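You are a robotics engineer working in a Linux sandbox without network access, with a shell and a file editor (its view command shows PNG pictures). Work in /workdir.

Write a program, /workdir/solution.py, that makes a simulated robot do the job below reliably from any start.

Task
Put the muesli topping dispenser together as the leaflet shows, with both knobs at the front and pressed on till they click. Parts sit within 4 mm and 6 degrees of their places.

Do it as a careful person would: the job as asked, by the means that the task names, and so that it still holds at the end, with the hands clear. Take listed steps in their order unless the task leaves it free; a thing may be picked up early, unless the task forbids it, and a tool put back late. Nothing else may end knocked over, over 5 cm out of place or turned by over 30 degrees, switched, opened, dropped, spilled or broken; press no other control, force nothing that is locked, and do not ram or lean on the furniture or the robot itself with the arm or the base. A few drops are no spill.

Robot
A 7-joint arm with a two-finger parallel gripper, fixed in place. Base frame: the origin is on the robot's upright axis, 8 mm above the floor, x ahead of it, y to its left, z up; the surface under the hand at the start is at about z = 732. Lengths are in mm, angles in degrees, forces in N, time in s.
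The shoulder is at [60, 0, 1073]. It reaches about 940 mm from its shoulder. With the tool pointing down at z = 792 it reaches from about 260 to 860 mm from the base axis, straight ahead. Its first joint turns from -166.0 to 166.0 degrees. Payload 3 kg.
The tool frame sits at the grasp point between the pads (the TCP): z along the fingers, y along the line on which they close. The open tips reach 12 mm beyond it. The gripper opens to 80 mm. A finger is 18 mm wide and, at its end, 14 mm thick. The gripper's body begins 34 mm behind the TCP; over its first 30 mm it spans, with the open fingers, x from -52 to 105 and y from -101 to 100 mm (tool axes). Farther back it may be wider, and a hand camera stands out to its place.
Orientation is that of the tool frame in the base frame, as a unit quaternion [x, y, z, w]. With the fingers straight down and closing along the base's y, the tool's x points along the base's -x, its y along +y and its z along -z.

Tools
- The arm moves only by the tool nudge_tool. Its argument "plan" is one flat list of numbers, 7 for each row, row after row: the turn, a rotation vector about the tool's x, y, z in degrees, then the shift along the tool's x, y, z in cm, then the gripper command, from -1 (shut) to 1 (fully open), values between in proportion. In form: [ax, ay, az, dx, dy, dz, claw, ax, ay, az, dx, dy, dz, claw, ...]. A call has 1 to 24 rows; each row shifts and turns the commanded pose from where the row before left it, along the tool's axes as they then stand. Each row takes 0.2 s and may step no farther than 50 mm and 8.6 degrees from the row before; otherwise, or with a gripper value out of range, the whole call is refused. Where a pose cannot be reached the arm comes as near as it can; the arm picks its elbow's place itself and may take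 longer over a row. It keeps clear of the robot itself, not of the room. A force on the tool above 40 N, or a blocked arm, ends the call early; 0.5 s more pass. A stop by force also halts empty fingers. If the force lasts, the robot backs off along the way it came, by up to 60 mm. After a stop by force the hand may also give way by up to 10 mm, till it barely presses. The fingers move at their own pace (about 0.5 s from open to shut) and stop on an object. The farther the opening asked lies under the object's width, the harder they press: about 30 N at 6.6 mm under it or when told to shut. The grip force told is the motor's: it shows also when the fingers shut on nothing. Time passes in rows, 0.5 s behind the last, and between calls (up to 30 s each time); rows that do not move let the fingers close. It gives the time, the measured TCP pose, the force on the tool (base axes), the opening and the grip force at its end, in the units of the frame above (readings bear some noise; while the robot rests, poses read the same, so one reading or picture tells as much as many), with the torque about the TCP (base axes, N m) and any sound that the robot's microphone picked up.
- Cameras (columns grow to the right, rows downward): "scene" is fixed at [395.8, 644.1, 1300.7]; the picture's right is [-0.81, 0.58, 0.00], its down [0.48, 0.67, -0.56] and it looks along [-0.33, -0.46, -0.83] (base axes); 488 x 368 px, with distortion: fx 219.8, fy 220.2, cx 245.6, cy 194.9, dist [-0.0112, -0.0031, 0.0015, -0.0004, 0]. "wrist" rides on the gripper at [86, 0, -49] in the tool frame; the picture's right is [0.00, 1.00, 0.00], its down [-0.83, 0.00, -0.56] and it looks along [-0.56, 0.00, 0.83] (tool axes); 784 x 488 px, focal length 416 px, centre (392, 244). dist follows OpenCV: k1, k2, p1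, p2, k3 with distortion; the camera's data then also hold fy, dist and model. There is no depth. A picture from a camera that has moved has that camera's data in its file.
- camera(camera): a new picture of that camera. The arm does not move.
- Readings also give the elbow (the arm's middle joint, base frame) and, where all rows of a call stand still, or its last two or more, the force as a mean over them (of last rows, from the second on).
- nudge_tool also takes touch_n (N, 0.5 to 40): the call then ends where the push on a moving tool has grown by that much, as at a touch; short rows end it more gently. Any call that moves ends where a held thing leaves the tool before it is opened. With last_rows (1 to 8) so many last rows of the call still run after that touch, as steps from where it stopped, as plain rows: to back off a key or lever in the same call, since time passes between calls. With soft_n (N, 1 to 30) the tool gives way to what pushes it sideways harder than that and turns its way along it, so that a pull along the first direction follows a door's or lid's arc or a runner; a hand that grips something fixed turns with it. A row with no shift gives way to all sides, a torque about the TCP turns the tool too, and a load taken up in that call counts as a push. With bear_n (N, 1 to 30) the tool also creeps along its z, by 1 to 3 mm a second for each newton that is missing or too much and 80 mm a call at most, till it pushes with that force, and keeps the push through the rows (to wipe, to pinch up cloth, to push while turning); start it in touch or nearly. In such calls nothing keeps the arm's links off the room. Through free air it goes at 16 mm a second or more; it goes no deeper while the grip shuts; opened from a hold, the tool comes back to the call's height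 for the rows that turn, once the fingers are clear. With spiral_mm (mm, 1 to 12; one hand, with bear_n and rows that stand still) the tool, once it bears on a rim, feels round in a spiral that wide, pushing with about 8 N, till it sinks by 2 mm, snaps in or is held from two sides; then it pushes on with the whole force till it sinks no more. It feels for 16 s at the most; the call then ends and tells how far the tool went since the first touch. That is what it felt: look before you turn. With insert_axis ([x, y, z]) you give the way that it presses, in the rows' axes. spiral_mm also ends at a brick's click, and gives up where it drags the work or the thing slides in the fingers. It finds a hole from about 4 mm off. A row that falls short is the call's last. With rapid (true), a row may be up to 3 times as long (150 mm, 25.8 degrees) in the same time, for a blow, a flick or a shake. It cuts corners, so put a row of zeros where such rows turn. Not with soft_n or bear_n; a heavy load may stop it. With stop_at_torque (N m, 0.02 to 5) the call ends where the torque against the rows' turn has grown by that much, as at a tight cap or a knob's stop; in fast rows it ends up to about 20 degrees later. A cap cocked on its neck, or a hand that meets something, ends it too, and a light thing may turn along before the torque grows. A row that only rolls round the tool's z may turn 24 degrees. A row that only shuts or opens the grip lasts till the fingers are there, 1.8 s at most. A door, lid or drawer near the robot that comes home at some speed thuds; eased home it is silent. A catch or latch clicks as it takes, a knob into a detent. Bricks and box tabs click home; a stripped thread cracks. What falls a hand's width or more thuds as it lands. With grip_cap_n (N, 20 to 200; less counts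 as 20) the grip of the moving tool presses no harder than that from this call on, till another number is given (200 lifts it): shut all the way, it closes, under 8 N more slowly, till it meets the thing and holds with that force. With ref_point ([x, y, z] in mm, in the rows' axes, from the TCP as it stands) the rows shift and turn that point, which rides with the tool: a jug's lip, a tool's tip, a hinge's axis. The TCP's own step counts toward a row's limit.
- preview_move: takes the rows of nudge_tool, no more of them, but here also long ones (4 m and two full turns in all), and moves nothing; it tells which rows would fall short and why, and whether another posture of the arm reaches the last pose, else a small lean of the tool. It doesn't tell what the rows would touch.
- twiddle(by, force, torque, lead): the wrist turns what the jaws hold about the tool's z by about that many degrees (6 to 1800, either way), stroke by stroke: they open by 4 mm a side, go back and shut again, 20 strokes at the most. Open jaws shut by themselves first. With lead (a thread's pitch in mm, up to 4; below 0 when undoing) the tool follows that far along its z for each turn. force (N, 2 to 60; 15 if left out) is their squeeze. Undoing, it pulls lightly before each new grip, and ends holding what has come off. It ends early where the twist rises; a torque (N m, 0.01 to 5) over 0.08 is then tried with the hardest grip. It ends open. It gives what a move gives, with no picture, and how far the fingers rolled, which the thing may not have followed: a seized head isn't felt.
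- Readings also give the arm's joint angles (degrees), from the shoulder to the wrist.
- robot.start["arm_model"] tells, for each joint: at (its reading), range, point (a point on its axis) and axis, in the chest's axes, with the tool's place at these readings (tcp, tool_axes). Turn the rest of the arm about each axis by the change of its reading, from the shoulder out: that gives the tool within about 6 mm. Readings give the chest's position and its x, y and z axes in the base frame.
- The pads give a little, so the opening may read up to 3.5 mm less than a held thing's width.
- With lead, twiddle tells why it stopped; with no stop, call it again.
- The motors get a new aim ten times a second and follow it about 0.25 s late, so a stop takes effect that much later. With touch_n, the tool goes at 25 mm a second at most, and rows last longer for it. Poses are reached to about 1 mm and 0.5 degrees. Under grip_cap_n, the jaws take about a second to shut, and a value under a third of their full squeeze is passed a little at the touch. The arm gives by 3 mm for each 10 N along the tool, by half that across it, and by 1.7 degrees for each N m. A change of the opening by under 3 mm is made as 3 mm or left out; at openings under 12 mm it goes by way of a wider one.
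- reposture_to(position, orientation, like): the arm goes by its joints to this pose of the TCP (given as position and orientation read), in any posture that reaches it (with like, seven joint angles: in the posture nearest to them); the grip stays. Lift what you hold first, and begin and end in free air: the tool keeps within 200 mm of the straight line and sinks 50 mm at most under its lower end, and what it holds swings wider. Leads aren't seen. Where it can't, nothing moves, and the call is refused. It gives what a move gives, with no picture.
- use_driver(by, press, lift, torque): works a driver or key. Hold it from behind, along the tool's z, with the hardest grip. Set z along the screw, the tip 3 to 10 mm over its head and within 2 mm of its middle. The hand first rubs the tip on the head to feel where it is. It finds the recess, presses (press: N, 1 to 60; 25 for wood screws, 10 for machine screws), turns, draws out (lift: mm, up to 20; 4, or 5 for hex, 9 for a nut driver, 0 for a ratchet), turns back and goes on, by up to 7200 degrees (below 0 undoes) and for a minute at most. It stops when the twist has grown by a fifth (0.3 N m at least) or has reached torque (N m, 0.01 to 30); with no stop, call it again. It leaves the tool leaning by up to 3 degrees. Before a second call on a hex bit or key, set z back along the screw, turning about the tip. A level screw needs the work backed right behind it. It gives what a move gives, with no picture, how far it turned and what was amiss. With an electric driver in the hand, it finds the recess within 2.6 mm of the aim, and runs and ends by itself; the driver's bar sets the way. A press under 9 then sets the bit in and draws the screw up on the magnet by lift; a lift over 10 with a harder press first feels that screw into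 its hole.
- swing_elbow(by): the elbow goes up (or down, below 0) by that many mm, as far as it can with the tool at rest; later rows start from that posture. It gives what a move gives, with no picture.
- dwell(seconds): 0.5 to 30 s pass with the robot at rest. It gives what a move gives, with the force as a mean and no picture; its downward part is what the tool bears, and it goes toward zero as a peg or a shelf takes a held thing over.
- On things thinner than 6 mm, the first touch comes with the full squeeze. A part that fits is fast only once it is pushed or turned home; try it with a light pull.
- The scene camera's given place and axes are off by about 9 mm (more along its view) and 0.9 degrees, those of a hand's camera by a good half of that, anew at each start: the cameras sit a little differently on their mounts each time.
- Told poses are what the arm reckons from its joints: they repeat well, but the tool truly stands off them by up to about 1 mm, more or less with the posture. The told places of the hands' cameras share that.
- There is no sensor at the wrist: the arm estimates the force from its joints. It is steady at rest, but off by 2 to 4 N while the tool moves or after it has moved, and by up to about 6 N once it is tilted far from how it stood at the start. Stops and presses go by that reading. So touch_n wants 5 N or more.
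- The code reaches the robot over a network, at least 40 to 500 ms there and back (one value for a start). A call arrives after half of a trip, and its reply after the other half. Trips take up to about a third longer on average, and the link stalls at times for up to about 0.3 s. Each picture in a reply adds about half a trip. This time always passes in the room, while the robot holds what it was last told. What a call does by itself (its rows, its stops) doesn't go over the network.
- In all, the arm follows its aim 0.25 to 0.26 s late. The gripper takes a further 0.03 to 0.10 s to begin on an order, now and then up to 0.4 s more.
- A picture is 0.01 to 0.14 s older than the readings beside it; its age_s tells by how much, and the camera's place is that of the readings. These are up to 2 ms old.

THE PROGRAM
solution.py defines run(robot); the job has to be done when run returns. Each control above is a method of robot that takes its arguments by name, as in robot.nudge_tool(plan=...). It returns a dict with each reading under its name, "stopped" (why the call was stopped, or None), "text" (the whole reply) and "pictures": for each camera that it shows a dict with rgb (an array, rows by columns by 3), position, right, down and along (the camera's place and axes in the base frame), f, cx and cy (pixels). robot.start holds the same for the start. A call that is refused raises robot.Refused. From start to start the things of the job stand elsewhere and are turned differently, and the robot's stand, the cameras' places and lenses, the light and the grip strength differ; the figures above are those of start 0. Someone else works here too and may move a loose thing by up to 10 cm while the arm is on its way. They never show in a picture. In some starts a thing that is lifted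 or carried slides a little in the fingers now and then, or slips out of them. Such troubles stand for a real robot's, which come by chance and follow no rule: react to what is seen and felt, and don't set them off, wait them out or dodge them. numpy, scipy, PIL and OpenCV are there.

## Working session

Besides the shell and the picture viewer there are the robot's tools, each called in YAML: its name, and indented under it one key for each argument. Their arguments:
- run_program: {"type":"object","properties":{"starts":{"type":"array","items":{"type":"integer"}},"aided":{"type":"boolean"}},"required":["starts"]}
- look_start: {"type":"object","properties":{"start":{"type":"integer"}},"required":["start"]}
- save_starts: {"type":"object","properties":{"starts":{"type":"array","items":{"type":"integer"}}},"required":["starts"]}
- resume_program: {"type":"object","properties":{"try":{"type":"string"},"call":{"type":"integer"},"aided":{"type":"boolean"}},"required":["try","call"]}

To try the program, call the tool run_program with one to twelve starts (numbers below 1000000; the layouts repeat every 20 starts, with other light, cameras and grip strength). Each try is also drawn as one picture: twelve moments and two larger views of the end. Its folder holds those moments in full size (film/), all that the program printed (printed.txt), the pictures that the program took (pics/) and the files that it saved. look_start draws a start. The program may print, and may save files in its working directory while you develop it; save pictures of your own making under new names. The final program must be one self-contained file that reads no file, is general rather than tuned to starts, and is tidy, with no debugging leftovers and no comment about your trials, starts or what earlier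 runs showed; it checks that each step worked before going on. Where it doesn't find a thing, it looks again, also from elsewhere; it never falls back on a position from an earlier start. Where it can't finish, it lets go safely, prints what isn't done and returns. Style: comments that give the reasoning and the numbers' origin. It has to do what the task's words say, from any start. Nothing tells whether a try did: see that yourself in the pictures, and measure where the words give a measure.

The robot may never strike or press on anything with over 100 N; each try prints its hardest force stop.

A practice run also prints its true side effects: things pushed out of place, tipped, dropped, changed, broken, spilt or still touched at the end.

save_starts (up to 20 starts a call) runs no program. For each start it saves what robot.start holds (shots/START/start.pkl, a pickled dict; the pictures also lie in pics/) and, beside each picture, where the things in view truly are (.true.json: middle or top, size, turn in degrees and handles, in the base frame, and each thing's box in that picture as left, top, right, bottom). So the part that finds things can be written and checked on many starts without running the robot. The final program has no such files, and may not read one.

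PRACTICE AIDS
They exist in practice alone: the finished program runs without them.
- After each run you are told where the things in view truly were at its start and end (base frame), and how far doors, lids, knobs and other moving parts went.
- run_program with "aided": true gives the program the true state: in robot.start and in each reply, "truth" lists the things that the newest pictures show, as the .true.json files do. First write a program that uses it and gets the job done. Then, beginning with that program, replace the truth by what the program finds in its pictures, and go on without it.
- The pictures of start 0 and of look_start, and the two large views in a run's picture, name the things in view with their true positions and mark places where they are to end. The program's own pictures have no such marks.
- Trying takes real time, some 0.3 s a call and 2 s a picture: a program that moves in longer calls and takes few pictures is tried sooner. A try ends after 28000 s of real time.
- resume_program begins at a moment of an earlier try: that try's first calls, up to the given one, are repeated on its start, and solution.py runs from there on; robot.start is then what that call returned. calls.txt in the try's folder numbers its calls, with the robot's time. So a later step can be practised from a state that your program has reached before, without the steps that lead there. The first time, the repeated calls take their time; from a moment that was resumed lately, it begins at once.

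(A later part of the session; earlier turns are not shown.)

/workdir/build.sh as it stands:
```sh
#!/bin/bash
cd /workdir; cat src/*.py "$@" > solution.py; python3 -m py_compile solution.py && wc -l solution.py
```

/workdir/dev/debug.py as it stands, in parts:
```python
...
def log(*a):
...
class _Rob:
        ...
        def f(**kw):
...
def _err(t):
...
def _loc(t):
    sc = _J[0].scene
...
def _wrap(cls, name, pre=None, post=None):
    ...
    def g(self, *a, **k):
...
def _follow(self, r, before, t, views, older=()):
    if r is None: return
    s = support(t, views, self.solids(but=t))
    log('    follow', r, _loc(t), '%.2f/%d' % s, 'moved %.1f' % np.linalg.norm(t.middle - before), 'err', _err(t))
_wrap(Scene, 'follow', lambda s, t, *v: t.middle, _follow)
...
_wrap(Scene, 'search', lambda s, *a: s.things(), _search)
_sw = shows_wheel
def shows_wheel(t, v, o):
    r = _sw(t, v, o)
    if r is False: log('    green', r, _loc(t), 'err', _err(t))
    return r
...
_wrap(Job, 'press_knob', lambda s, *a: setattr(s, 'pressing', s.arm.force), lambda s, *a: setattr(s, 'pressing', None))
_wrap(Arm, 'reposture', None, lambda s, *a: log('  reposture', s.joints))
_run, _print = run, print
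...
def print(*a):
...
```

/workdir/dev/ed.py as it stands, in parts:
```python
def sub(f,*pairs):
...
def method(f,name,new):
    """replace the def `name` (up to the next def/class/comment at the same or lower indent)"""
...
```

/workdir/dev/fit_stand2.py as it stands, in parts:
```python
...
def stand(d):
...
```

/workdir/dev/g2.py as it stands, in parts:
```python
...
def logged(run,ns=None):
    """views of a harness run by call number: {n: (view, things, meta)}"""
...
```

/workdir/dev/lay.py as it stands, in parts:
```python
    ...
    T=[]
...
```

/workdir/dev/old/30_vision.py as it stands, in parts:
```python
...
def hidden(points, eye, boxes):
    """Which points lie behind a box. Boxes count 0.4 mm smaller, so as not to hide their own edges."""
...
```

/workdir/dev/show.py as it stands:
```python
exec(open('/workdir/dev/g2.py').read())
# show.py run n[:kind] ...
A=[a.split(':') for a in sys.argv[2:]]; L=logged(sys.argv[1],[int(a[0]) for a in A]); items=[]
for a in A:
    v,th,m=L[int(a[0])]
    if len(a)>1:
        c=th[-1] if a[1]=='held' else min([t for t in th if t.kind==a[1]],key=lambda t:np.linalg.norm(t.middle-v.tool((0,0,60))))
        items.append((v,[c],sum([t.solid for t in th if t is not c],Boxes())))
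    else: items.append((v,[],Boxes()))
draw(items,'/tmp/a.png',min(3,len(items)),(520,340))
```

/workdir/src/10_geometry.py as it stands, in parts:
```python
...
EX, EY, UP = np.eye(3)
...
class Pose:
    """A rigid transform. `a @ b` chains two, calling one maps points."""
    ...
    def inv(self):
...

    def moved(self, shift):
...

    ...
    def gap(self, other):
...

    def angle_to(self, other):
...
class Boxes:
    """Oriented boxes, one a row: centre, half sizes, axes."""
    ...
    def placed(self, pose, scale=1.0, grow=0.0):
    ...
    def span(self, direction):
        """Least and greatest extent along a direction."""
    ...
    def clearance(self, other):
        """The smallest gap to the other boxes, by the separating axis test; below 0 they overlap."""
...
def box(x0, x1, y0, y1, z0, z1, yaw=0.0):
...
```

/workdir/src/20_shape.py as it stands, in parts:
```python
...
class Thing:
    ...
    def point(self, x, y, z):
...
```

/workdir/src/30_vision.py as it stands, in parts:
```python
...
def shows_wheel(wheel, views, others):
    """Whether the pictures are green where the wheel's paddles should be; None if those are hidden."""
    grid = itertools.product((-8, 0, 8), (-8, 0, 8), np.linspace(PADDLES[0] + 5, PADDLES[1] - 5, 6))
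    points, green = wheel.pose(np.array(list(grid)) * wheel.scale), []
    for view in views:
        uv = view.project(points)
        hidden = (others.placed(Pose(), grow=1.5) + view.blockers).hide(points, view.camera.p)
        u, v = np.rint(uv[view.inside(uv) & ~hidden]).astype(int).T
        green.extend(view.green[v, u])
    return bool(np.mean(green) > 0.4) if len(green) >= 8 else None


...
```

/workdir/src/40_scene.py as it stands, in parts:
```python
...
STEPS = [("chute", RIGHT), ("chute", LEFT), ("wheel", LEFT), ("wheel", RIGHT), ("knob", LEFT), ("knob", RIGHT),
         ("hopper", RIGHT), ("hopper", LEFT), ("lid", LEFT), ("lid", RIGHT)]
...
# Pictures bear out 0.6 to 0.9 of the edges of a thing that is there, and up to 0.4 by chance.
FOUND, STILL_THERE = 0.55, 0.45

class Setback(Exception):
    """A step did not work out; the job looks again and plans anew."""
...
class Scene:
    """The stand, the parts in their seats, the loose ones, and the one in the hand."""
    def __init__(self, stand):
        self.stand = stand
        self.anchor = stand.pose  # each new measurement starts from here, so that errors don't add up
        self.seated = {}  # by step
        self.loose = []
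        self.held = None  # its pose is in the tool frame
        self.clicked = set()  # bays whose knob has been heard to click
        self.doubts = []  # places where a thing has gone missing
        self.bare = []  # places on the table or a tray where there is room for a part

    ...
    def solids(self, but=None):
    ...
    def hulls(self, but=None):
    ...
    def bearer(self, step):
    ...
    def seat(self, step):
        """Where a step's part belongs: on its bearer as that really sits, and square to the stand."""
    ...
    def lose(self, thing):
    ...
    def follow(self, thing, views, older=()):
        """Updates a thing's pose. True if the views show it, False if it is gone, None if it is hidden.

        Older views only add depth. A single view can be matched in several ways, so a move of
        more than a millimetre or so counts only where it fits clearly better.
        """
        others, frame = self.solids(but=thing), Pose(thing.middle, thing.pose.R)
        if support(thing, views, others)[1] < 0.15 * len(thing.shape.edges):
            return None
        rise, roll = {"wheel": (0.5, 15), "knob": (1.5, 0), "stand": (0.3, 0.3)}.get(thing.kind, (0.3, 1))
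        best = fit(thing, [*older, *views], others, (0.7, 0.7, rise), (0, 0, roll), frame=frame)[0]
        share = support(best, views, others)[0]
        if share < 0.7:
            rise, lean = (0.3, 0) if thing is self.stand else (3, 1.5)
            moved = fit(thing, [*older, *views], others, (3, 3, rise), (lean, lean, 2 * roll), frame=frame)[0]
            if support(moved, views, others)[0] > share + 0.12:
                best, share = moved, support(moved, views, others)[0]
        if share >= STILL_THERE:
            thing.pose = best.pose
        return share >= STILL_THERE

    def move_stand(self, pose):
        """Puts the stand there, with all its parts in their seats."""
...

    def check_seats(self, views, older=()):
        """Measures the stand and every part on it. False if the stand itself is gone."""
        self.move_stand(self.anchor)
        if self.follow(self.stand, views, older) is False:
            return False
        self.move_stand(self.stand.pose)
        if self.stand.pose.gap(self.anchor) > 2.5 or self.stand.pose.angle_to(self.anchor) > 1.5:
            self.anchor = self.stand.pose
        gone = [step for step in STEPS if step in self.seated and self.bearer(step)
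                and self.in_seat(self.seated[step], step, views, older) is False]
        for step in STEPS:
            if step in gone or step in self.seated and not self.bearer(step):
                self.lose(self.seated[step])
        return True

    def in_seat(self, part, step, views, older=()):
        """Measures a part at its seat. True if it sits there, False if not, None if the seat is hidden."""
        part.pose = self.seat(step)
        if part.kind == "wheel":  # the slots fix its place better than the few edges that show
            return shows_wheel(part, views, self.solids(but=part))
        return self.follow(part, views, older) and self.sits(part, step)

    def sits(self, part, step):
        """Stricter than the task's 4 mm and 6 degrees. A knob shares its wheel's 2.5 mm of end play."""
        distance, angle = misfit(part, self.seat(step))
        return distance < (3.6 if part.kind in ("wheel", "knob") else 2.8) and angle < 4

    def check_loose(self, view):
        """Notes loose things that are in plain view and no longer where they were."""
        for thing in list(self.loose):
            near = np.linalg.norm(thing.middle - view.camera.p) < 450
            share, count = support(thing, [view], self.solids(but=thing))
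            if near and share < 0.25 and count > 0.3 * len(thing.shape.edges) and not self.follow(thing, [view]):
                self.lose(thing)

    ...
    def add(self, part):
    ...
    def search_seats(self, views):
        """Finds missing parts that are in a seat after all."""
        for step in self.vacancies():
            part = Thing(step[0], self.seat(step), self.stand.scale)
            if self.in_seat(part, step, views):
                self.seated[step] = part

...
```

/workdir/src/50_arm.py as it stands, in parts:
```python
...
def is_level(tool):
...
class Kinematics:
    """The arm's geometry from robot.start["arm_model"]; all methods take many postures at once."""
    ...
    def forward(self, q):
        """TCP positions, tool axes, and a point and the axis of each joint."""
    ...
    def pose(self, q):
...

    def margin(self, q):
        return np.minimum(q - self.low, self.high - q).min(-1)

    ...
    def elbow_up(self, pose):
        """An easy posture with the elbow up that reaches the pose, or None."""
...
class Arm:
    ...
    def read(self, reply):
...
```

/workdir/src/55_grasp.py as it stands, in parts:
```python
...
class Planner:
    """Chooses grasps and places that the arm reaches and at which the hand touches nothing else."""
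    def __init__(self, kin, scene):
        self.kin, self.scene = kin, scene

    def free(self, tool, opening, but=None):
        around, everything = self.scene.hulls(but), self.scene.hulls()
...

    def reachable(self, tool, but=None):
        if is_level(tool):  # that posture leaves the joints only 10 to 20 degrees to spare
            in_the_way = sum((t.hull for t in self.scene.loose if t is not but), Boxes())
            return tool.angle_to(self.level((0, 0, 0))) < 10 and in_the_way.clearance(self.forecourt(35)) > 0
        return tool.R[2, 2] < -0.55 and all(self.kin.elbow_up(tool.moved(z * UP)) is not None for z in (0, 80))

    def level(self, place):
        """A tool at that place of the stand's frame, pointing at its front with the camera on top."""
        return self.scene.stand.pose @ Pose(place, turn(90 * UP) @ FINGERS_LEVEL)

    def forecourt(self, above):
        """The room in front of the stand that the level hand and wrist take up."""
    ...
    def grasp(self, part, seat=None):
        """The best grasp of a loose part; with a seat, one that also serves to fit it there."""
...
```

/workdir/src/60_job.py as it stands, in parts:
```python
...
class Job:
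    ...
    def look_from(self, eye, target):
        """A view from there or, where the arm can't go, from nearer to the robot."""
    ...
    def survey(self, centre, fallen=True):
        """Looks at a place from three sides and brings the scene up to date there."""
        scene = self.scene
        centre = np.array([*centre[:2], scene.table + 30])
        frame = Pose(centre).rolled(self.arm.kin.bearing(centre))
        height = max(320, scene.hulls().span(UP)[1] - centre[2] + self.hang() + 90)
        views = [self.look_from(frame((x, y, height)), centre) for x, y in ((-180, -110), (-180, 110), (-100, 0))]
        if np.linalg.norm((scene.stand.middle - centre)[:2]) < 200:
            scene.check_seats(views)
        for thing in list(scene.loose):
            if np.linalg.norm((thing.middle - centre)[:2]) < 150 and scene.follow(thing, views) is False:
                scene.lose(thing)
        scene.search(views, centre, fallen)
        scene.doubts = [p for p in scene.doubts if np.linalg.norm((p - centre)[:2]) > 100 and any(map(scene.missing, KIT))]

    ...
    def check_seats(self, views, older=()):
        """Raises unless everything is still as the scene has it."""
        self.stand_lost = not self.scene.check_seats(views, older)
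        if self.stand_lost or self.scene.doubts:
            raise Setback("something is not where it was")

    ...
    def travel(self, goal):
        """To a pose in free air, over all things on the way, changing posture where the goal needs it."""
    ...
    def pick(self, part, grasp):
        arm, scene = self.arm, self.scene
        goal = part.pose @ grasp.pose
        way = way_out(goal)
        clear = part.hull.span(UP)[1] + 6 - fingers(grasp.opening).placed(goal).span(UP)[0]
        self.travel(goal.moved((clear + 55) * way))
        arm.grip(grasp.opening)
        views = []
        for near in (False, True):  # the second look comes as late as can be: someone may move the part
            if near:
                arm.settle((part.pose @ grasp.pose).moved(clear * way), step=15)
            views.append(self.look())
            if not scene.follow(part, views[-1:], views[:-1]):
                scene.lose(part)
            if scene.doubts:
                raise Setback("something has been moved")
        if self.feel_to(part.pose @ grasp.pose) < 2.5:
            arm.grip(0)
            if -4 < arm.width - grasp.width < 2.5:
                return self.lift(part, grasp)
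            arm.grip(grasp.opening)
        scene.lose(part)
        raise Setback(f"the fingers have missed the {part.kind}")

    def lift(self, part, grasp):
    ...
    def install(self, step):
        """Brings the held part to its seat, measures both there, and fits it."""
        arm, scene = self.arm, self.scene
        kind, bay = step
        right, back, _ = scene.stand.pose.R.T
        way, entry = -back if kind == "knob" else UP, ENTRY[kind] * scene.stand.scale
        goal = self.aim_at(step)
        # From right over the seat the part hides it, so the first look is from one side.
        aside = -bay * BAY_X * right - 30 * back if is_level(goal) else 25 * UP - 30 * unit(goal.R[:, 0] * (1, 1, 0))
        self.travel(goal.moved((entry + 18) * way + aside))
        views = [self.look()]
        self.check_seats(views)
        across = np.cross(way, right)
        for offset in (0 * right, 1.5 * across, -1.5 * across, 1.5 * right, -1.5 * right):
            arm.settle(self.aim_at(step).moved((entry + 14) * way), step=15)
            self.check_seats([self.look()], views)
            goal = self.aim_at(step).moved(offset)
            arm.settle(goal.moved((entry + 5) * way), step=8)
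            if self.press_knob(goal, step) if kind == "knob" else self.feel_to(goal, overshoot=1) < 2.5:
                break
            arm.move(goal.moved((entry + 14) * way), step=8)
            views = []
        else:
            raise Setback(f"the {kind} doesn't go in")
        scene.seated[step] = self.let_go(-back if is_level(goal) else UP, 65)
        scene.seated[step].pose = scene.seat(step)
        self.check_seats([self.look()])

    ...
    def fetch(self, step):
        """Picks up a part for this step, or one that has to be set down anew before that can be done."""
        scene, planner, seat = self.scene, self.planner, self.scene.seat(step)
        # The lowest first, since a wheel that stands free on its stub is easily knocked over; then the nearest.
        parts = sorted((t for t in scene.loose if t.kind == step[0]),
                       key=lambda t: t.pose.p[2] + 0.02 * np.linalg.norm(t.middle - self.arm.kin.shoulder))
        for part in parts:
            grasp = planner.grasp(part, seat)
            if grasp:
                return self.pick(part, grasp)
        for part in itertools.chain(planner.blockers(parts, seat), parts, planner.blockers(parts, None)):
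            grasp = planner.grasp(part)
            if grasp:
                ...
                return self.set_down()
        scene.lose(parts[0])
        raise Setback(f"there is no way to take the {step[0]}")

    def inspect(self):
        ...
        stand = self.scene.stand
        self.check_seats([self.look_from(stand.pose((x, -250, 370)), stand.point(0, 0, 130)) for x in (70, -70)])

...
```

View /workdir/runs/020_start1/film.png

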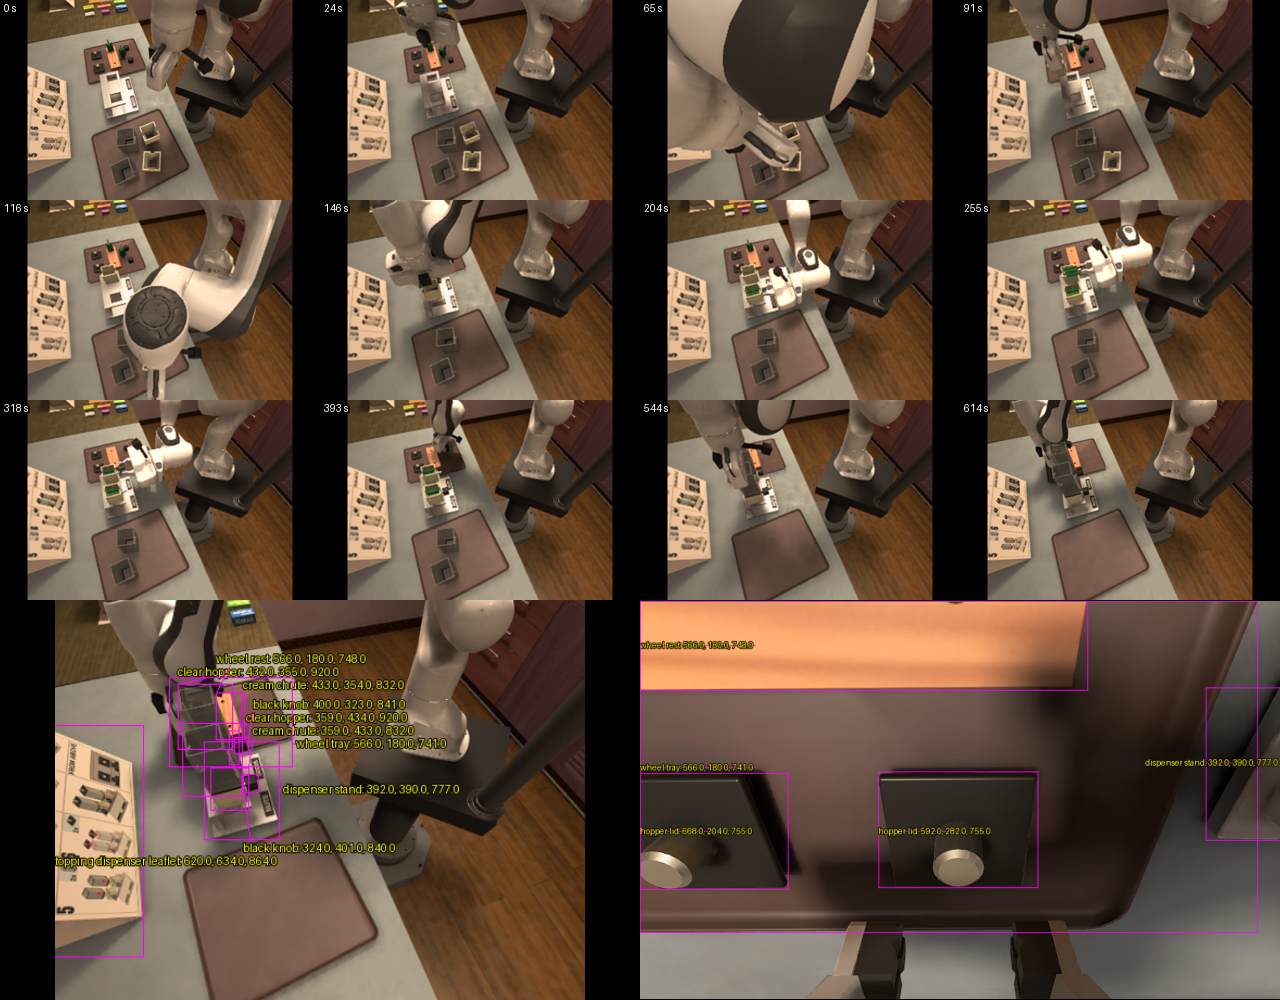

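```bash
cd /workdir && sed -n '318,326p' runs/020_start1/calls.txt | cut -c1-260; grep -E "^(318|32[0-5]) " runs/020_start1/log.txt | cut -c1-150; python3 dev/show.py 020_start34 450:chute 463:chute 323:knob; ls runs/020_start1/film | head -20
```

```text
318 548.3 s camera
319 552.6 s nudge_tool
320 554.3 s nudge_tool
321 555.5 s nudge_tool
322 556.8 s dwell
323 557.0 s camera
324 559.0 s nudge_tool
325 560.8 s dwell
326 564.4 s nudge_tool
318     follow True stand@[391.5 389.2 776.5] t0 y-47 0.89/81 moved 0.6 err [-0.5 -0.8 -0.5]
318     follow True chute@[54.9  6.2 96.5] t0 y-47 0.72/77 moved 1.0 err [ 0.3 -0.9  0.1]
318     follow True chute@[-54.4   6.2  96.4] t0 y-47 0.72/48 moved 1.0 err [0.  0.3 0.1]
318     follow True knob@[-54.4 -41.5 104. ] t90 y-47 0.58/97 moved 1.0 err [ 0.1 -0.2 -0.4]
318     follow True knob@[ 55.4 -39.8 104.6] t90 y-47 0.65/95 moved 1.4 err [-0.  -0.5  0.2]
318     follow True hopper@[ 55.1   5.8 184.2] t0 y-47 0.89/128 moved 0.6 err [ 0.2 -0.3 -0.2]
318     follow True hopper@[-54.3   5.8 184.4] t0 y-47 0.79/134 moved 0.4 err [-0.2 -1.  -0. ]
318 PICK lid@[215.   73.4  20.2] t0 y45 cost 0.0 [ 0.   0.  27.3] tilt 0 wy 17
323     follow True lid@[215.1  72.1  20.3] t0 y45 0.90/85 moved 1.3 err [-1.4 -1.6  0.9]
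324 STOP nudge_tool stopped in row 5: the arm was blocked; the commanded pose is now the measured one [-1.4 -0.3  0.8]
324 PRINT Looking again: stopped in row 5: the arm was blocked; the commanded pose is now the measured one.
325 PICK lid@[215.1  72.1  20.3] t0 y45 cost 0.0 [ 0.   0.  27.3] tilt 0 wy 17
00_0s.png
01_24s.png
02_65s.png
03_91s.png
04_116s.png
05_146s.png
06_204s.png
07_255s.png
08_318s.png
09_393s.png
10_544s.png
11_614s.png
```

View /tmp/a.png

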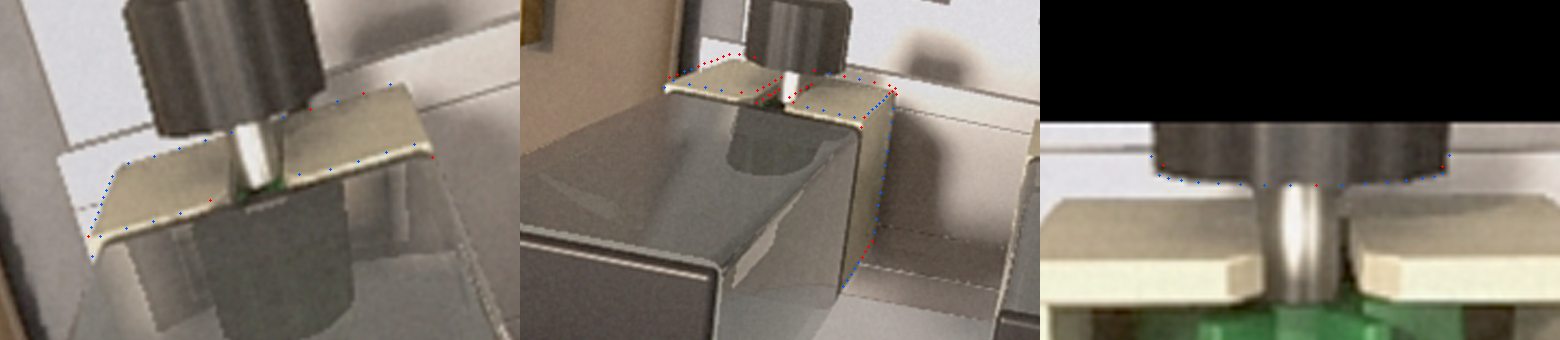

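```bash
cd /workdir && cat > /tmp/p.py <<'E'
exec(open('/workdir/dev/lay.py').read())
kin=Kinematics(pickle.load(open('shots/1/start.pkl','rb')))
v,th,m=logged('020_start1',[323])[323]; st=th[0]
print('tool',st.pose.inv()(v.tool.p),st.scale)
q=kin.elbow_up(v.tool); print(q); p,R,pts,ax=kin.forward(q)
print(st.pose.inv()(pts[0])); print(ax[0]@st.pose.R); print('in tool',v.tool.inv()(pts[0]))
E
python3 /tmp/p.py
```

```text
tool [215.44  73.42 109.77] 1.0481900831690518
[ 27.97  27.85  -0.06 116.    -0.15  36.16 -16.8 ]
[[  60.12 -507.91  337.37]
 [  60.12 -507.91  337.37]
 [  98.06 -365.22  616.79]
 [ 116.9  -294.74  578.19]
 [ 192.56  -11.54  316.84]
 [ 192.56  -11.54  316.84]
 [ 215.28   73.42  209.76]]
[[ 0.    0.    1.  ]
 [-0.97  0.26  0.  ]
 [ 0.12  0.45  0.88]
 [-0.97  0.26 -0.  ]
 [ 0.15  0.57 -0.81]
 [-0.97  0.26 -0.  ]
 [ 0.   -0.   -1.  ]]
in tool [[ 575.78  174.92 -227.48]
 [ 575.78  174.92 -227.48]
 [ 434.7   131.55 -506.93]
 [ 364.89  110.35 -468.34]
 [  84.27   25.43 -207.05]
 [  84.27   25.43 -207.05]
 [   0.07   -0.02  -99.99]]
```

```bash
cd /workdir && python3 - <<'E'
exec(open('dev/ed.py').read())
sub('50','''    def margin(self, q):''','''    def forearm(self, q):
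        """Boxes round the forearm, which bulges to one side along joint 6, and round the wrist."""
        points, axes = (x[0] for x in self.forward(q)[2:])
        frames = [Pose(points[5], np.array([np.cross(axes[5], z), axes[5], z]).T) for z in axes[[4, 6]]]
        return box(-55, 55, -55, 130, -300, 52).placed(frames[0]) + box(-132, 48, -56, 56, -82, 51).placed(frames[1])

    def margin(self, q):''')
method('55','reachable','''
    def reachable(self, tool, but=None):
        if is_level(tool):  # that posture leaves the joints only 10 to 20 degrees to spare
            in_the_way = sum((t.hull for t in self.scene.loose if t is not but), Boxes())
            return tool.angle_to(self.level((0, 0, 0))) < 10 and in_the_way.clearance(self.forecourt(35)) > 0
        if tool.R[2, 2] > -0.55 or any(tool.gap(p) < 25 and tool.angle_to(p) < 25 for p in self.blocked):
            return False
        low, high = (self.kin.elbow_up(tool.moved(z * UP)) for z in (0, 80))
        # A wide margin, since the arm picks its elbow's place itself.
        return low is not None and high is not None and self.kin.forearm(low).clearance(self.scene.hulls()) > 20
''')
sub('55','''        self.kin, self.scene = kin, scene
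''','''        self.kin, self.scene = kin, scene
        self.blocked = []  # tool poses on the way to which the arm was stopped
''')
sub('30','''    """Whether the pictures are green where the wheel's paddles should be; None if those are hidden."""''',
'''    """How green the pictures are where the wheel's paddles should be, 0 to 1; NaN if those are hidden."""''',
'bool(np.mean(green) > 0.4) if len(green) >= 8 else None','np.mean(green) if len(green) >= 8 else np.nan','def shows_wheel','def greenness')
sub('40','FOUND, STILL_THERE = 0.55, 0.45','FOUND, STILL_THERE, GONE = 0.55, 0.45, 0.3',
'''        self.doubts = []  # places''','''        self.suspected = set()  # steps whose part one picture has failed to show
        self.doubts = []  # places''',
'''True if the views show it, False if it is gone, None if it is hidden.
''','''Returns its support in the views, or NaN if it is hidden.
''','''            return None
        rise''','''            return np.nan
        rise''','''        return share >= STILL_THERE
''','''        return share
''','''and not self.follow(thing, [view]):''','''and self.follow(thing, [view]) < GONE:''','share < 0.25 and','share < GONE and',
'''            if self.in_seat(part, step, views):''','''            if self.in_seat(part, step, views) >= STILL_THERE:''')
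method('40','check_seats','''
    def check_seats(self, views, older=(), final=False):
        """Measures the stand and every part on it. False if the stand itself is gone.

        A single picture can only raise a doubt; views from several sides have the final say.
        """
        self.move_stand(self.anchor)
        stand_share = self.follow(self.stand, views, older)
        self.move_stand(self.stand.pose)
        if self.stand.pose.gap(self.anchor) > 2.5 or self.stand.pose.angle_to(self.anchor) > 1.5:
            self.anchor = self.stand.pose
        steps = [step for step in STEPS if step in self.seated]
        shares = {self.seated[step]: self.in_seat(self.seated[step], step, views, older) for step in steps}
        shares[self.stand] = stand_share
        for step in reversed(steps):  # a part that sits right vouches for its half hidden bearer
            if step[0] != "wheel" and shares[self.seated[step]] >= FOUND:
                shares[self.bearer(step)] = 1
        if shares[self.stand] < STILL_THERE:
            return False
        for step in steps:
            part = self.seated[step]
            if final and (shares[part] < STILL_THERE or not self.bearer(step)):
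                self.lose(part)
            elif shares[part] < GONE and step not in self.suspected:
                self.suspected.add(step)
                self.doubts.append(part.middle)
        return True
''')
method('40','in_seat','''
    def in_seat(self, part, step, views, older=()):
        """Measures a part at its seat. Returns its support, 0 if it sits askew, or NaN if it is hidden."""
        part.pose = self.seat(step)
        if part.kind == "wheel":  # the slots fix its place better than the few edges that show
            return greenness(part, views, self.solids(but=part))
        share = self.follow(part, views, older)
        if self.sits(part, step):
            return share
        part.pose = self.seat(step)
        return 0
''')
sub('60','if not scene.follow(part, views[-1:], views[:-1]):','if not scene.follow(part, views[-1:], views[:-1]) >= STILL_THERE:',
'scene.follow(thing, views) is False','scene.follow(thing, views) < STILL_THERE',
'''            scene.check_seats(views)
''','''            self.stand_lost = not scene.check_seats(views, final=True)
''','''    def check_seats(self, views, older=()):''','''    def check_seats(self, views, older=(), final=False):''','scene.check_seats(views, older)','scene.check_seats(views, older, final)',
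'''        scene.seated[step].pose = scene.seat(step)
''','''        scene.suspected.clear()
''','''        self.check_seats([self.look_from(stand.pose((x, -250, 370)), stand.point(0, 0, 130)) for x in (70, -70)])''',
'''        views = [self.look_from(stand.pose((x, -250, 370)), stand.point(0, 0, 130)) for x in (70, -70)]
        self.check_seats(views, final=True)''',
'''        self.travel(goal.moved((clear + 55) * way))
''','''        self.planner.blocked.append(goal)  # unless the hand gets there
        self.travel(goal.moved((clear + 55) * way))
''','''            if scene.doubts:
                raise Setback("something has been moved")''','''            if scene.doubts:
                self.planner.blocked.pop()
                raise Setback("something has been moved")''','''                return self.lift(part, grasp)''','''                self.planner.blocked.clear()
                return self.lift(part, grasp)''',
'''        scene.lose(parts[0])
''','''        scene.lose(parts[0])
        planner.blocked.clear()
''')
sub('dev/debug.py','''_sw = shows_wheel
def shows_wheel(t, v, o):
    r = _sw(t, v, o)
    if r is False: log('    green', r, _loc(t), 'err', _err(t))''','''_sw = greenness
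def greenness(t, v, o):
    r = _sw(t, v, o)
    if r == r: log('    green', r >= STILL_THERE, _loc(t), float(r), 'err', _err(t))''','if r is None: return\n    s =','if r != r: return\n    s =',"log('    follow', r,","log('    follow', r >= STILL_THERE,",
'''_wrap(Arm, 'reposture\'''','''def _fore(s, *a):
    k = s.arm.kin; q = k.elbow_up(s.arm.pose)
    if q is not None: log('  forearm', '%.0f' % k.forearm(s.arm.joints).clearance(s.scene.hulls()), 'planned %.0f' % k.forearm(q).clearance(s.scene.hulls()), s.arm.joints - q)
_wrap(Job, 'lift', _fore)
_wrap(Arm, 'reposture\'''')
E
cat > /tmp/p.py <<'E'
exec(open('/workdir/dev/lay.py').read())
kin=Kinematics(pickle.load(open('shots/1/start.pkl','rb')))
v,th,m=logged('020_start1',[323])[323]; st=th[0]; sc=Scene(st); sc.loose=th[1:]
for dz in (0,-30,-45,-60,-82):
    q=kin.elbow_up(v.tool.moved(dz*UP)); f=kin.forearm(q); print(dz,f.clearance(sc.hulls()), v.tool.inv()(f.centres))
P=Planner(kin,sc); lid=min([t for t in th if t.kind=='lid'],key=lambda t:t.pose.gap(v.tool)); h=[t for t in th if t.kind=='hopper'][0]
t0=time.time(); g=P.grasp(lid,Pose(h.point(0,0,106),st.pose.R)); T=lid.pose@g.pose; print(time.time()-t0,g.cost,T.R[:,2]@st.pose.R,kin.elbow_up(T))
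q=np.array([-41.1,84.8,65.2,156.6,153.3,68.8,-74.5]); print('level', np.array(kin.forearm(q).span(UP))-kin.pose(q).p[2])
E
python3 /tmp/p.py; ./build.sh dev/debug.py
```

```text
0 -1.7570405953067336 [[ 143.48   82.48 -307.16]
 [  44.07   13.29 -222.55]]
-30 -26.842948229294933 [[ 138.2    80.92 -280.98]
 [  44.14   13.37 -192.5 ]]
-45 -28.535769498887277 [[ 135.64   80.17 -267.68]
 [  44.22   13.42 -177.46]]
-60 -28.55914668372168 [[ 133.15   79.45 -254.24]
 [  44.32   13.48 -162.42]]
-82 -28.596501061314477 [[ 129.7    78.45 -234.17]
 [  44.6    13.61 -140.18]]
0.2232673168182373 1.3333333333333333 [-0.29 -0.18 -0.94] [ 20.84  43.3    4.54 100.22  11.94  52.77  31.03]
level [-119.91  156.61]
1643 solution.py
```

```bash
cd /workdir && python3 - <<'E'
exec(open('dev/ed.py').read())
sub('dev/debug.py','''_wrap(Job, 'lift', _fore)''','''_wrap(Job, 'lift', _fore)
def _lev(s, *a):
    k = s.arm.kin; P, A = (x[0] for x in k.forward(s.arm.joints)[2:]); I = s.scene.stand.pose.inv()
    log('  level', s.arm.joints, 'margin %.0f' % k.margin(s.arm.joints), 'wrist', I(P[5]), 'bulge', I(P[5] + 120 * A[5]), 'elbow', I(P[3]))
_wrap(Job, 'press_knob', _lev)''')
E
./build.sh dev/debug.py
```

```text
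1647 solution.py
```

run_program:
  starts: [1,3,5,8,33,10]
  aided: true

```text
start 1: the program ran to its end; ended at 419 s after 252 calls; force stops 0; side effects: md knob0 is still touched; picture: runs/021_start1/film.png
truly, at the start (base frame, mm): cream chute middle [111.0, 594.0, 777.0], turned 23.0 degrees; green paddle wheel middle [522.0, 142.0, 781.0], turned -23.0 degrees; clear hopper middle [174.0, 660.0, 799.0], turned -41.0 degrees; hopper lid middle [592.0, 282.0, 755.0], turned -45.0 degrees; cream chute middle [165.0, 505.0, 777.0], turned 138.0 degrees; green paddle wheel middle [605.0, 141.0, 788.0], turned -45.0 degrees; clear hopper middle [220.0, 567.0, 799.0], turned -147.0 degrees; hopper lid middle [668.0, 204.0, 755.0], turned -45.0 degrees; black knob middle [464.0, 155.0, 751.0], turned 135.0 degrees; black knob middle [541.0, 78.0, 751.0], turned 135.0 degrees; chute tray middle [183.0, 578.0, 741.0], turned -41.0 degrees; dispenser stand middle [392.0, 389.0, 777.0], turned -47.0 degrees
truly, at the end (base frame, mm): cream chute middle [359.0, 433.0, 832.0], turned 133.0 degrees; green paddle wheel middle [353.0, 426.0, 840.0], turned 133.0 degrees; clear hopper middle [174.0, 660.0, 799.0], turned -41.0 degrees; hopper lid middle [595.0, 285.0, 755.0], turned -46.0 degrees; cream chute middle [434.0, 353.0, 832.0], turned 133.0 degrees; green paddle wheel middle [428.0, 347.0, 840.0], turned 133.0 degrees; clear hopper middle [220.0, 567.0, 799.0], turned -147.0 degrees; hopper lid middle [671.0, 207.0, 755.0], turned -46.0 degrees; black knob middle [306.0, 361.0, 840.0], turned -46.0 degrees; black knob middle [541.0, 83.0, 751.0], turned 134.0 degrees; dispenser stand middle [392.0, 389.0, 777.0], turned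 -47.0 degrees; chute tray middle [183.0, 578.0, 741.0], turned -41.0 degrees; wheel rest middle [568.0, 184.0, 748.0], turned -46.0 degrees; wheel tray middle [569.0, 184.0, 741.0], turned -46.0 degrees; topping dispenser leaflet middle [620.0, 634.0, 864.0], turned -44.0 degrees
179 something has been moved.
201 the fingers have missed the knob.
238 stopped in row 5: the arm was blocked (forearm on something 
245 stopped in row 5: the arm was blocked (forearm on something 
252 stopped in row 5: the arm was blocked (forearm on something 
CUT

start 3: the program ran to its end; ended at 698 s after 487 calls; force stops 0; side effects: none; picture: runs/021_start3/film.png
truly, at the start (base frame, mm): cream chute middle [308.0, 558.0, 778.0], turned 137.0 degrees; green paddle wheel middle [632.0, 130.0, 782.0], turned -50.0 degrees; clear hopper middle [386.0, 615.0, 797.0], turned -129.0 degrees; hopper lid middle [754.0, 204.0, 758.0], turned -54.0 degrees; cream chute middle [374.0, 496.0, 778.0], turned -147.0 degrees; green paddle wheel middle [745.0, 67.0, 788.0], turned -54.0 degrees; clear hopper middle [417.0, 547.0, 797.0], turned -48.0 degrees; hopper lid middle [821.0, 114.0, 758.0], turned -54.0 degrees; black knob middle [612.0, 99.0, 754.0], turned 126.0 degrees; black knob middle [678.0, 8.0, 754.0], turned 126.0 degrees; chute tray middle [334.0, 555.0, 746.0], turned -48.0 degrees; dispenser stand middle [538.0, 350.0, 777.0], turned -50.0 degrees
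truly, at the end (base frame, mm): cream chute middle [512.0, 393.0, 826.0], turned 129.0 degrees; clear hopper middle [511.0, 393.0, 904.0], turned -141.0 degrees; hopper lid middle [511.0, 394.0, 964.0], turned 39.0 degrees; cream chute middle [573.0, 317.0, 826.0], turned 129.0 degrees; clear hopper middle [573.0, 317.0, 904.0], turned -141.0 degrees; hopper lid middle [124.0, 675.0, 754.0], turned -140.0 degrees; black knob middle [479.0, 365.0, 833.0], turned -51.0 degrees; black knob middle [540.0, 290.0, 833.0], turned -51.0 degrees; chute tray middle [334.0, 555.0, 746.0], turned -48.0 degrees
241 something is not where it was.
384 stopped in row 4: the held thing left the tool; the commande
385 the lid has slipped out.
442 the fingers have missed the lid.
487 there is no way to take the lid.
CUT

start 5: the program ran to its end; ended at 535 s after 372 calls; force stops 0; side effects: none; picture: runs/021_start5/film.png
truly, at the start (base frame, mm): cream chute middle [172.0, 493.0, 774.0], turned 91.0 degrees; green paddle wheel middle [637.0, 179.0, 785.0], turned -39.0 degrees; clear hopper middle [238.0, 645.0, 795.0], turned -59.0 degrees; hopper lid middle [696.0, 260.0, 754.0], turned -39.0 degrees; cream chute middle [242.0, 454.0, 774.0], turned -41.0 degrees; green paddle wheel middle [716.0, 116.0, 785.0], turned -39.0 degrees; clear hopper middle [325.0, 549.0, 795.0], turned -41.0 degrees; hopper lid middle [781.0, 191.0, 754.0], turned -39.0 degrees; black knob middle [571.0, 104.0, 750.0], turned 141.0 degrees; black knob middle [656.0, 36.0, 750.0], turned 141.0 degrees; dispenser stand middle [470.0, 359.0, 774.0], turned -41.0 degrees; wheel rest middle [676.0, 148.0, 747.0], turned -39.0 degrees; wheel tray middle [676.0,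 148.0, 741.0], turned -39.0 degrees
truly, at the end (base frame, mm): cream chute middle [435.0, 396.0, 825.0], turned 139.0 degrees; green paddle wheel middle [430.0, 389.0, 833.0], turned 139.0 degrees; clear hopper middle [279.0, 717.0, 773.0], turned 0.0 degrees; hopper lid middle [696.0, 260.0, 754.0], turned -39.0 degrees; cream chute middle [512.0, 330.0, 825.0], turned -41.0 degrees; green paddle wheel middle [507.0, 325.0, 833.0], turned 139.0 degrees; clear hopper middle [512.0, 331.0, 907.0], turned -41.0 degrees; hopper lid middle [781.0, 191.0, 754.0], turned -39.0 degrees; black knob middle [406.0, 362.0, 833.0], turned -41.0 degrees; black knob middle [483.0, 297.0, 833.0], turned -41.0 degrees; topping dispenser leaflet middle [710.0, 653.0, 863.0], turned -56.0 degrees; dispenser stand middle [470.0, 359.0, 774.0], turned -41.0 degrees; wheel rest middle [676.0, 148.0, 747.0], turned -39.0 degrees; wheel tray middle [676.0, 148.0, 741.0], turned -39.0 degrees
306 stopped in row 4: the held thing left the tool; the commande
307 the hopper has slipped out.
328 something has been moved.
363 something has been moved.
372 the arm falls short of its goal.
CUT

start 8: the program ran to its end; ended at 560 s after 396 calls; force stops 0; side effects: none; picture: runs/021_start8/film.png
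truly, at the start (base frame, mm): cream chute middle [296.0, 667.0, 788.0], turned -72.0 degrees; green paddle wheel middle [653.0, 259.0, 798.0], turned -50.0 degrees; clear hopper middle [335.0, 748.0, 809.0], turned -142.0 degrees; hopper lid middle [721.0, 317.0, 766.0], turned -50.0 degrees; cream chute middle [360.0, 600.0, 788.0], turned -57.0 degrees; green paddle wheel middle [722.0, 177.0, 798.0], turned -50.0 degrees; clear hopper middle [409.0, 672.0, 809.0], turned -110.0 degrees; hopper lid middle [790.0, 235.0, 766.0], turned -50.0 degrees; black knob middle [585.0, 201.0, 762.0], turned 130.0 degrees; black knob middle [654.0, 119.0, 762.0], turned 130.0 degrees; dispenser stand middle [541.0, 450.0, 787.0], turned -55.0 degrees; wheel rest middle [687.0, 218.0, 759.0], turned -50.0 degrees
truly, at the end (base frame, mm): cream chute middle [514.0, 498.0, 842.0], turned 125.0 degrees; green paddle wheel middle [509.0, 494.0, 850.0], turned 125.0 degrees; clear hopper middle [513.0, 498.0, 929.0], turned -145.0 degrees; hopper lid middle [514.0, 499.0, 995.0], turned 35.0 degrees; cream chute middle [577.0, 410.0, 842.0], turned -55.0 degrees; green paddle wheel middle [571.0, 404.0, 850.0], turned 125.0 degrees; clear hopper middle [578.0, 410.0, 929.0], turned -145.0 degrees; hopper lid middle [578.0, 410.0, 995.0], turned -55.0 degrees; black knob middle [477.0, 471.0, 850.0], turned -55.0 degrees; black knob middle [539.0, 382.0, 850.0], turned -55.0 degrees; dispenser stand middle [541.0, 451.0, 787.0], turned -55.0 degrees; chute tray middle [375.0, 680.0, 752.0], turned -57.0 degrees
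396 The dispenser is assembled and both knobs have clicked.

start 33: the program ran to its end; ended at 577 s after 372 calls; force stops 0; side effects: none; picture: runs/021_start33/film.png
truly, at the start (base frame, mm): cream chute middle [481.0, 351.0, 771.0], turned 14.0 degrees; green paddle wheel middle [473.0, -217.0, 781.0], turned -94.0 degrees; clear hopper middle [555.0, 308.0, 791.0], turned -16.0 degrees; hopper lid middle [570.0, -224.0, 751.0], turned -94.0 degrees; cream chute middle [481.0, 244.0, 771.0], turned 32.0 degrees; green paddle wheel middle [466.0, -315.0, 781.0], turned -94.0 degrees; clear hopper middle [571.0, 235.0, 791.0], turned -102.0 degrees; hopper lid middle [562.0, -322.0, 751.0], turned -94.0 degrees; black knob middle [376.0, -210.0, 748.0], turned 86.0 degrees; black knob middle [369.0, -307.0, 748.0], turned 86.0 degrees; chute tray middle [522.0, 300.0, 739.0], turned -102.0 degrees
truly, at the end (base frame, mm): cream chute middle [519.0, -42.0, 821.0], turned -94.0 degrees; green paddle wheel middle [382.0, -426.0, 748.0], turned -55.0 degrees; clear hopper middle [555.0, 308.0, 791.0], turned -16.0 degrees; hopper lid middle [553.0, -451.0, 747.0], turned -118.0 degrees; cream chute middle [527.0, 57.0, 821.0], turned 85.0 degrees; green paddle wheel middle [519.0, 59.0, 828.0], turned 85.0 degrees; clear hopper middle [416.0, 367.0, 791.0], turned -134.0 degrees; hopper lid middle [563.0, -321.0, 751.0], turned -104.0 degrees; black knob middle [376.0, -210.0, 748.0], turned 86.0 degrees; black knob middle [369.0, -307.0, 748.0], turned 86.0 degrees; wheel rest middle [469.0, -266.0, 745.0], turned -94.0 degrees; wheel tray middle [469.0, -266.0, 739.0], turned -94.0 degrees
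183 the wheel doesn't go in.
210 the wheel can't be fitted as it is held.
324 stopped in row 5: the held thing left the tool; the commande
325 the lid has slipped out.
372 there is no way to take the wheel.
CUT

start 10: the program ran to its end; ended at 691 s after 423 calls; force stops 0; side effects: none; picture: runs/021_start10/film.png
truly, at the start (base frame, mm): cream chute middle [290.0, 544.0, 776.0], turned 27.0 degrees; green paddle wheel middle [757.0, 151.0, 786.0], turned -52.0 degrees; clear hopper middle [381.0, 603.0, 796.0], turned -44.0 degrees; hopper lid middle [831.0, 211.0, 756.0], turned -52.0 degrees; cream chute middle [414.0, 521.0, 776.0], turned -30.0 degrees; green paddle wheel middle [744.0, 72.0, 780.0], turned -100.0 degrees; clear hopper middle [450.0, 582.0, 796.0], turned -38.0 degrees; hopper lid middle [894.0, 131.0, 756.0], turned -52.0 degrees; black knob middle [683.0, 93.0, 752.0], turned 128.0 degrees; black knob middle [746.0, 14.0, 752.0], turned 128.0 degrees
truly, at the end (base frame, mm): cream chute middle [614.0, 334.0, 826.0], turned -47.0 degrees; green paddle wheel middle [608.0, 328.0, 833.0], turned 133.0 degrees; clear hopper middle [614.0, 335.0, 906.0], turned -47.0 degrees; hopper lid middle [614.0, 336.0, 967.0], turned -47.0 degrees; cream chute middle [547.0, 408.0, 826.0], turned -47.0 degrees; green paddle wheel middle [541.0, 402.0, 833.0], turned 133.0 degrees; clear hopper middle [547.0, 409.0, 906.0], turned -47.0 degrees; hopper lid middle [547.0, 409.0, 967.0], turned -47.0 degrees; black knob middle [515.0, 378.0, 833.0], turned -47.0 degrees; black knob middle [582.0, 304.0, 833.0], turned -47.0 degrees; dispenser stand middle [577.0, 368.0, 775.0], turned -47.0 degrees; chute tray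 middle [369.0, 570.0, 744.0], turned -38.0 degrees
402 something is not where it was.
423 The dispenser is assembled and both knobs have clicked.
```

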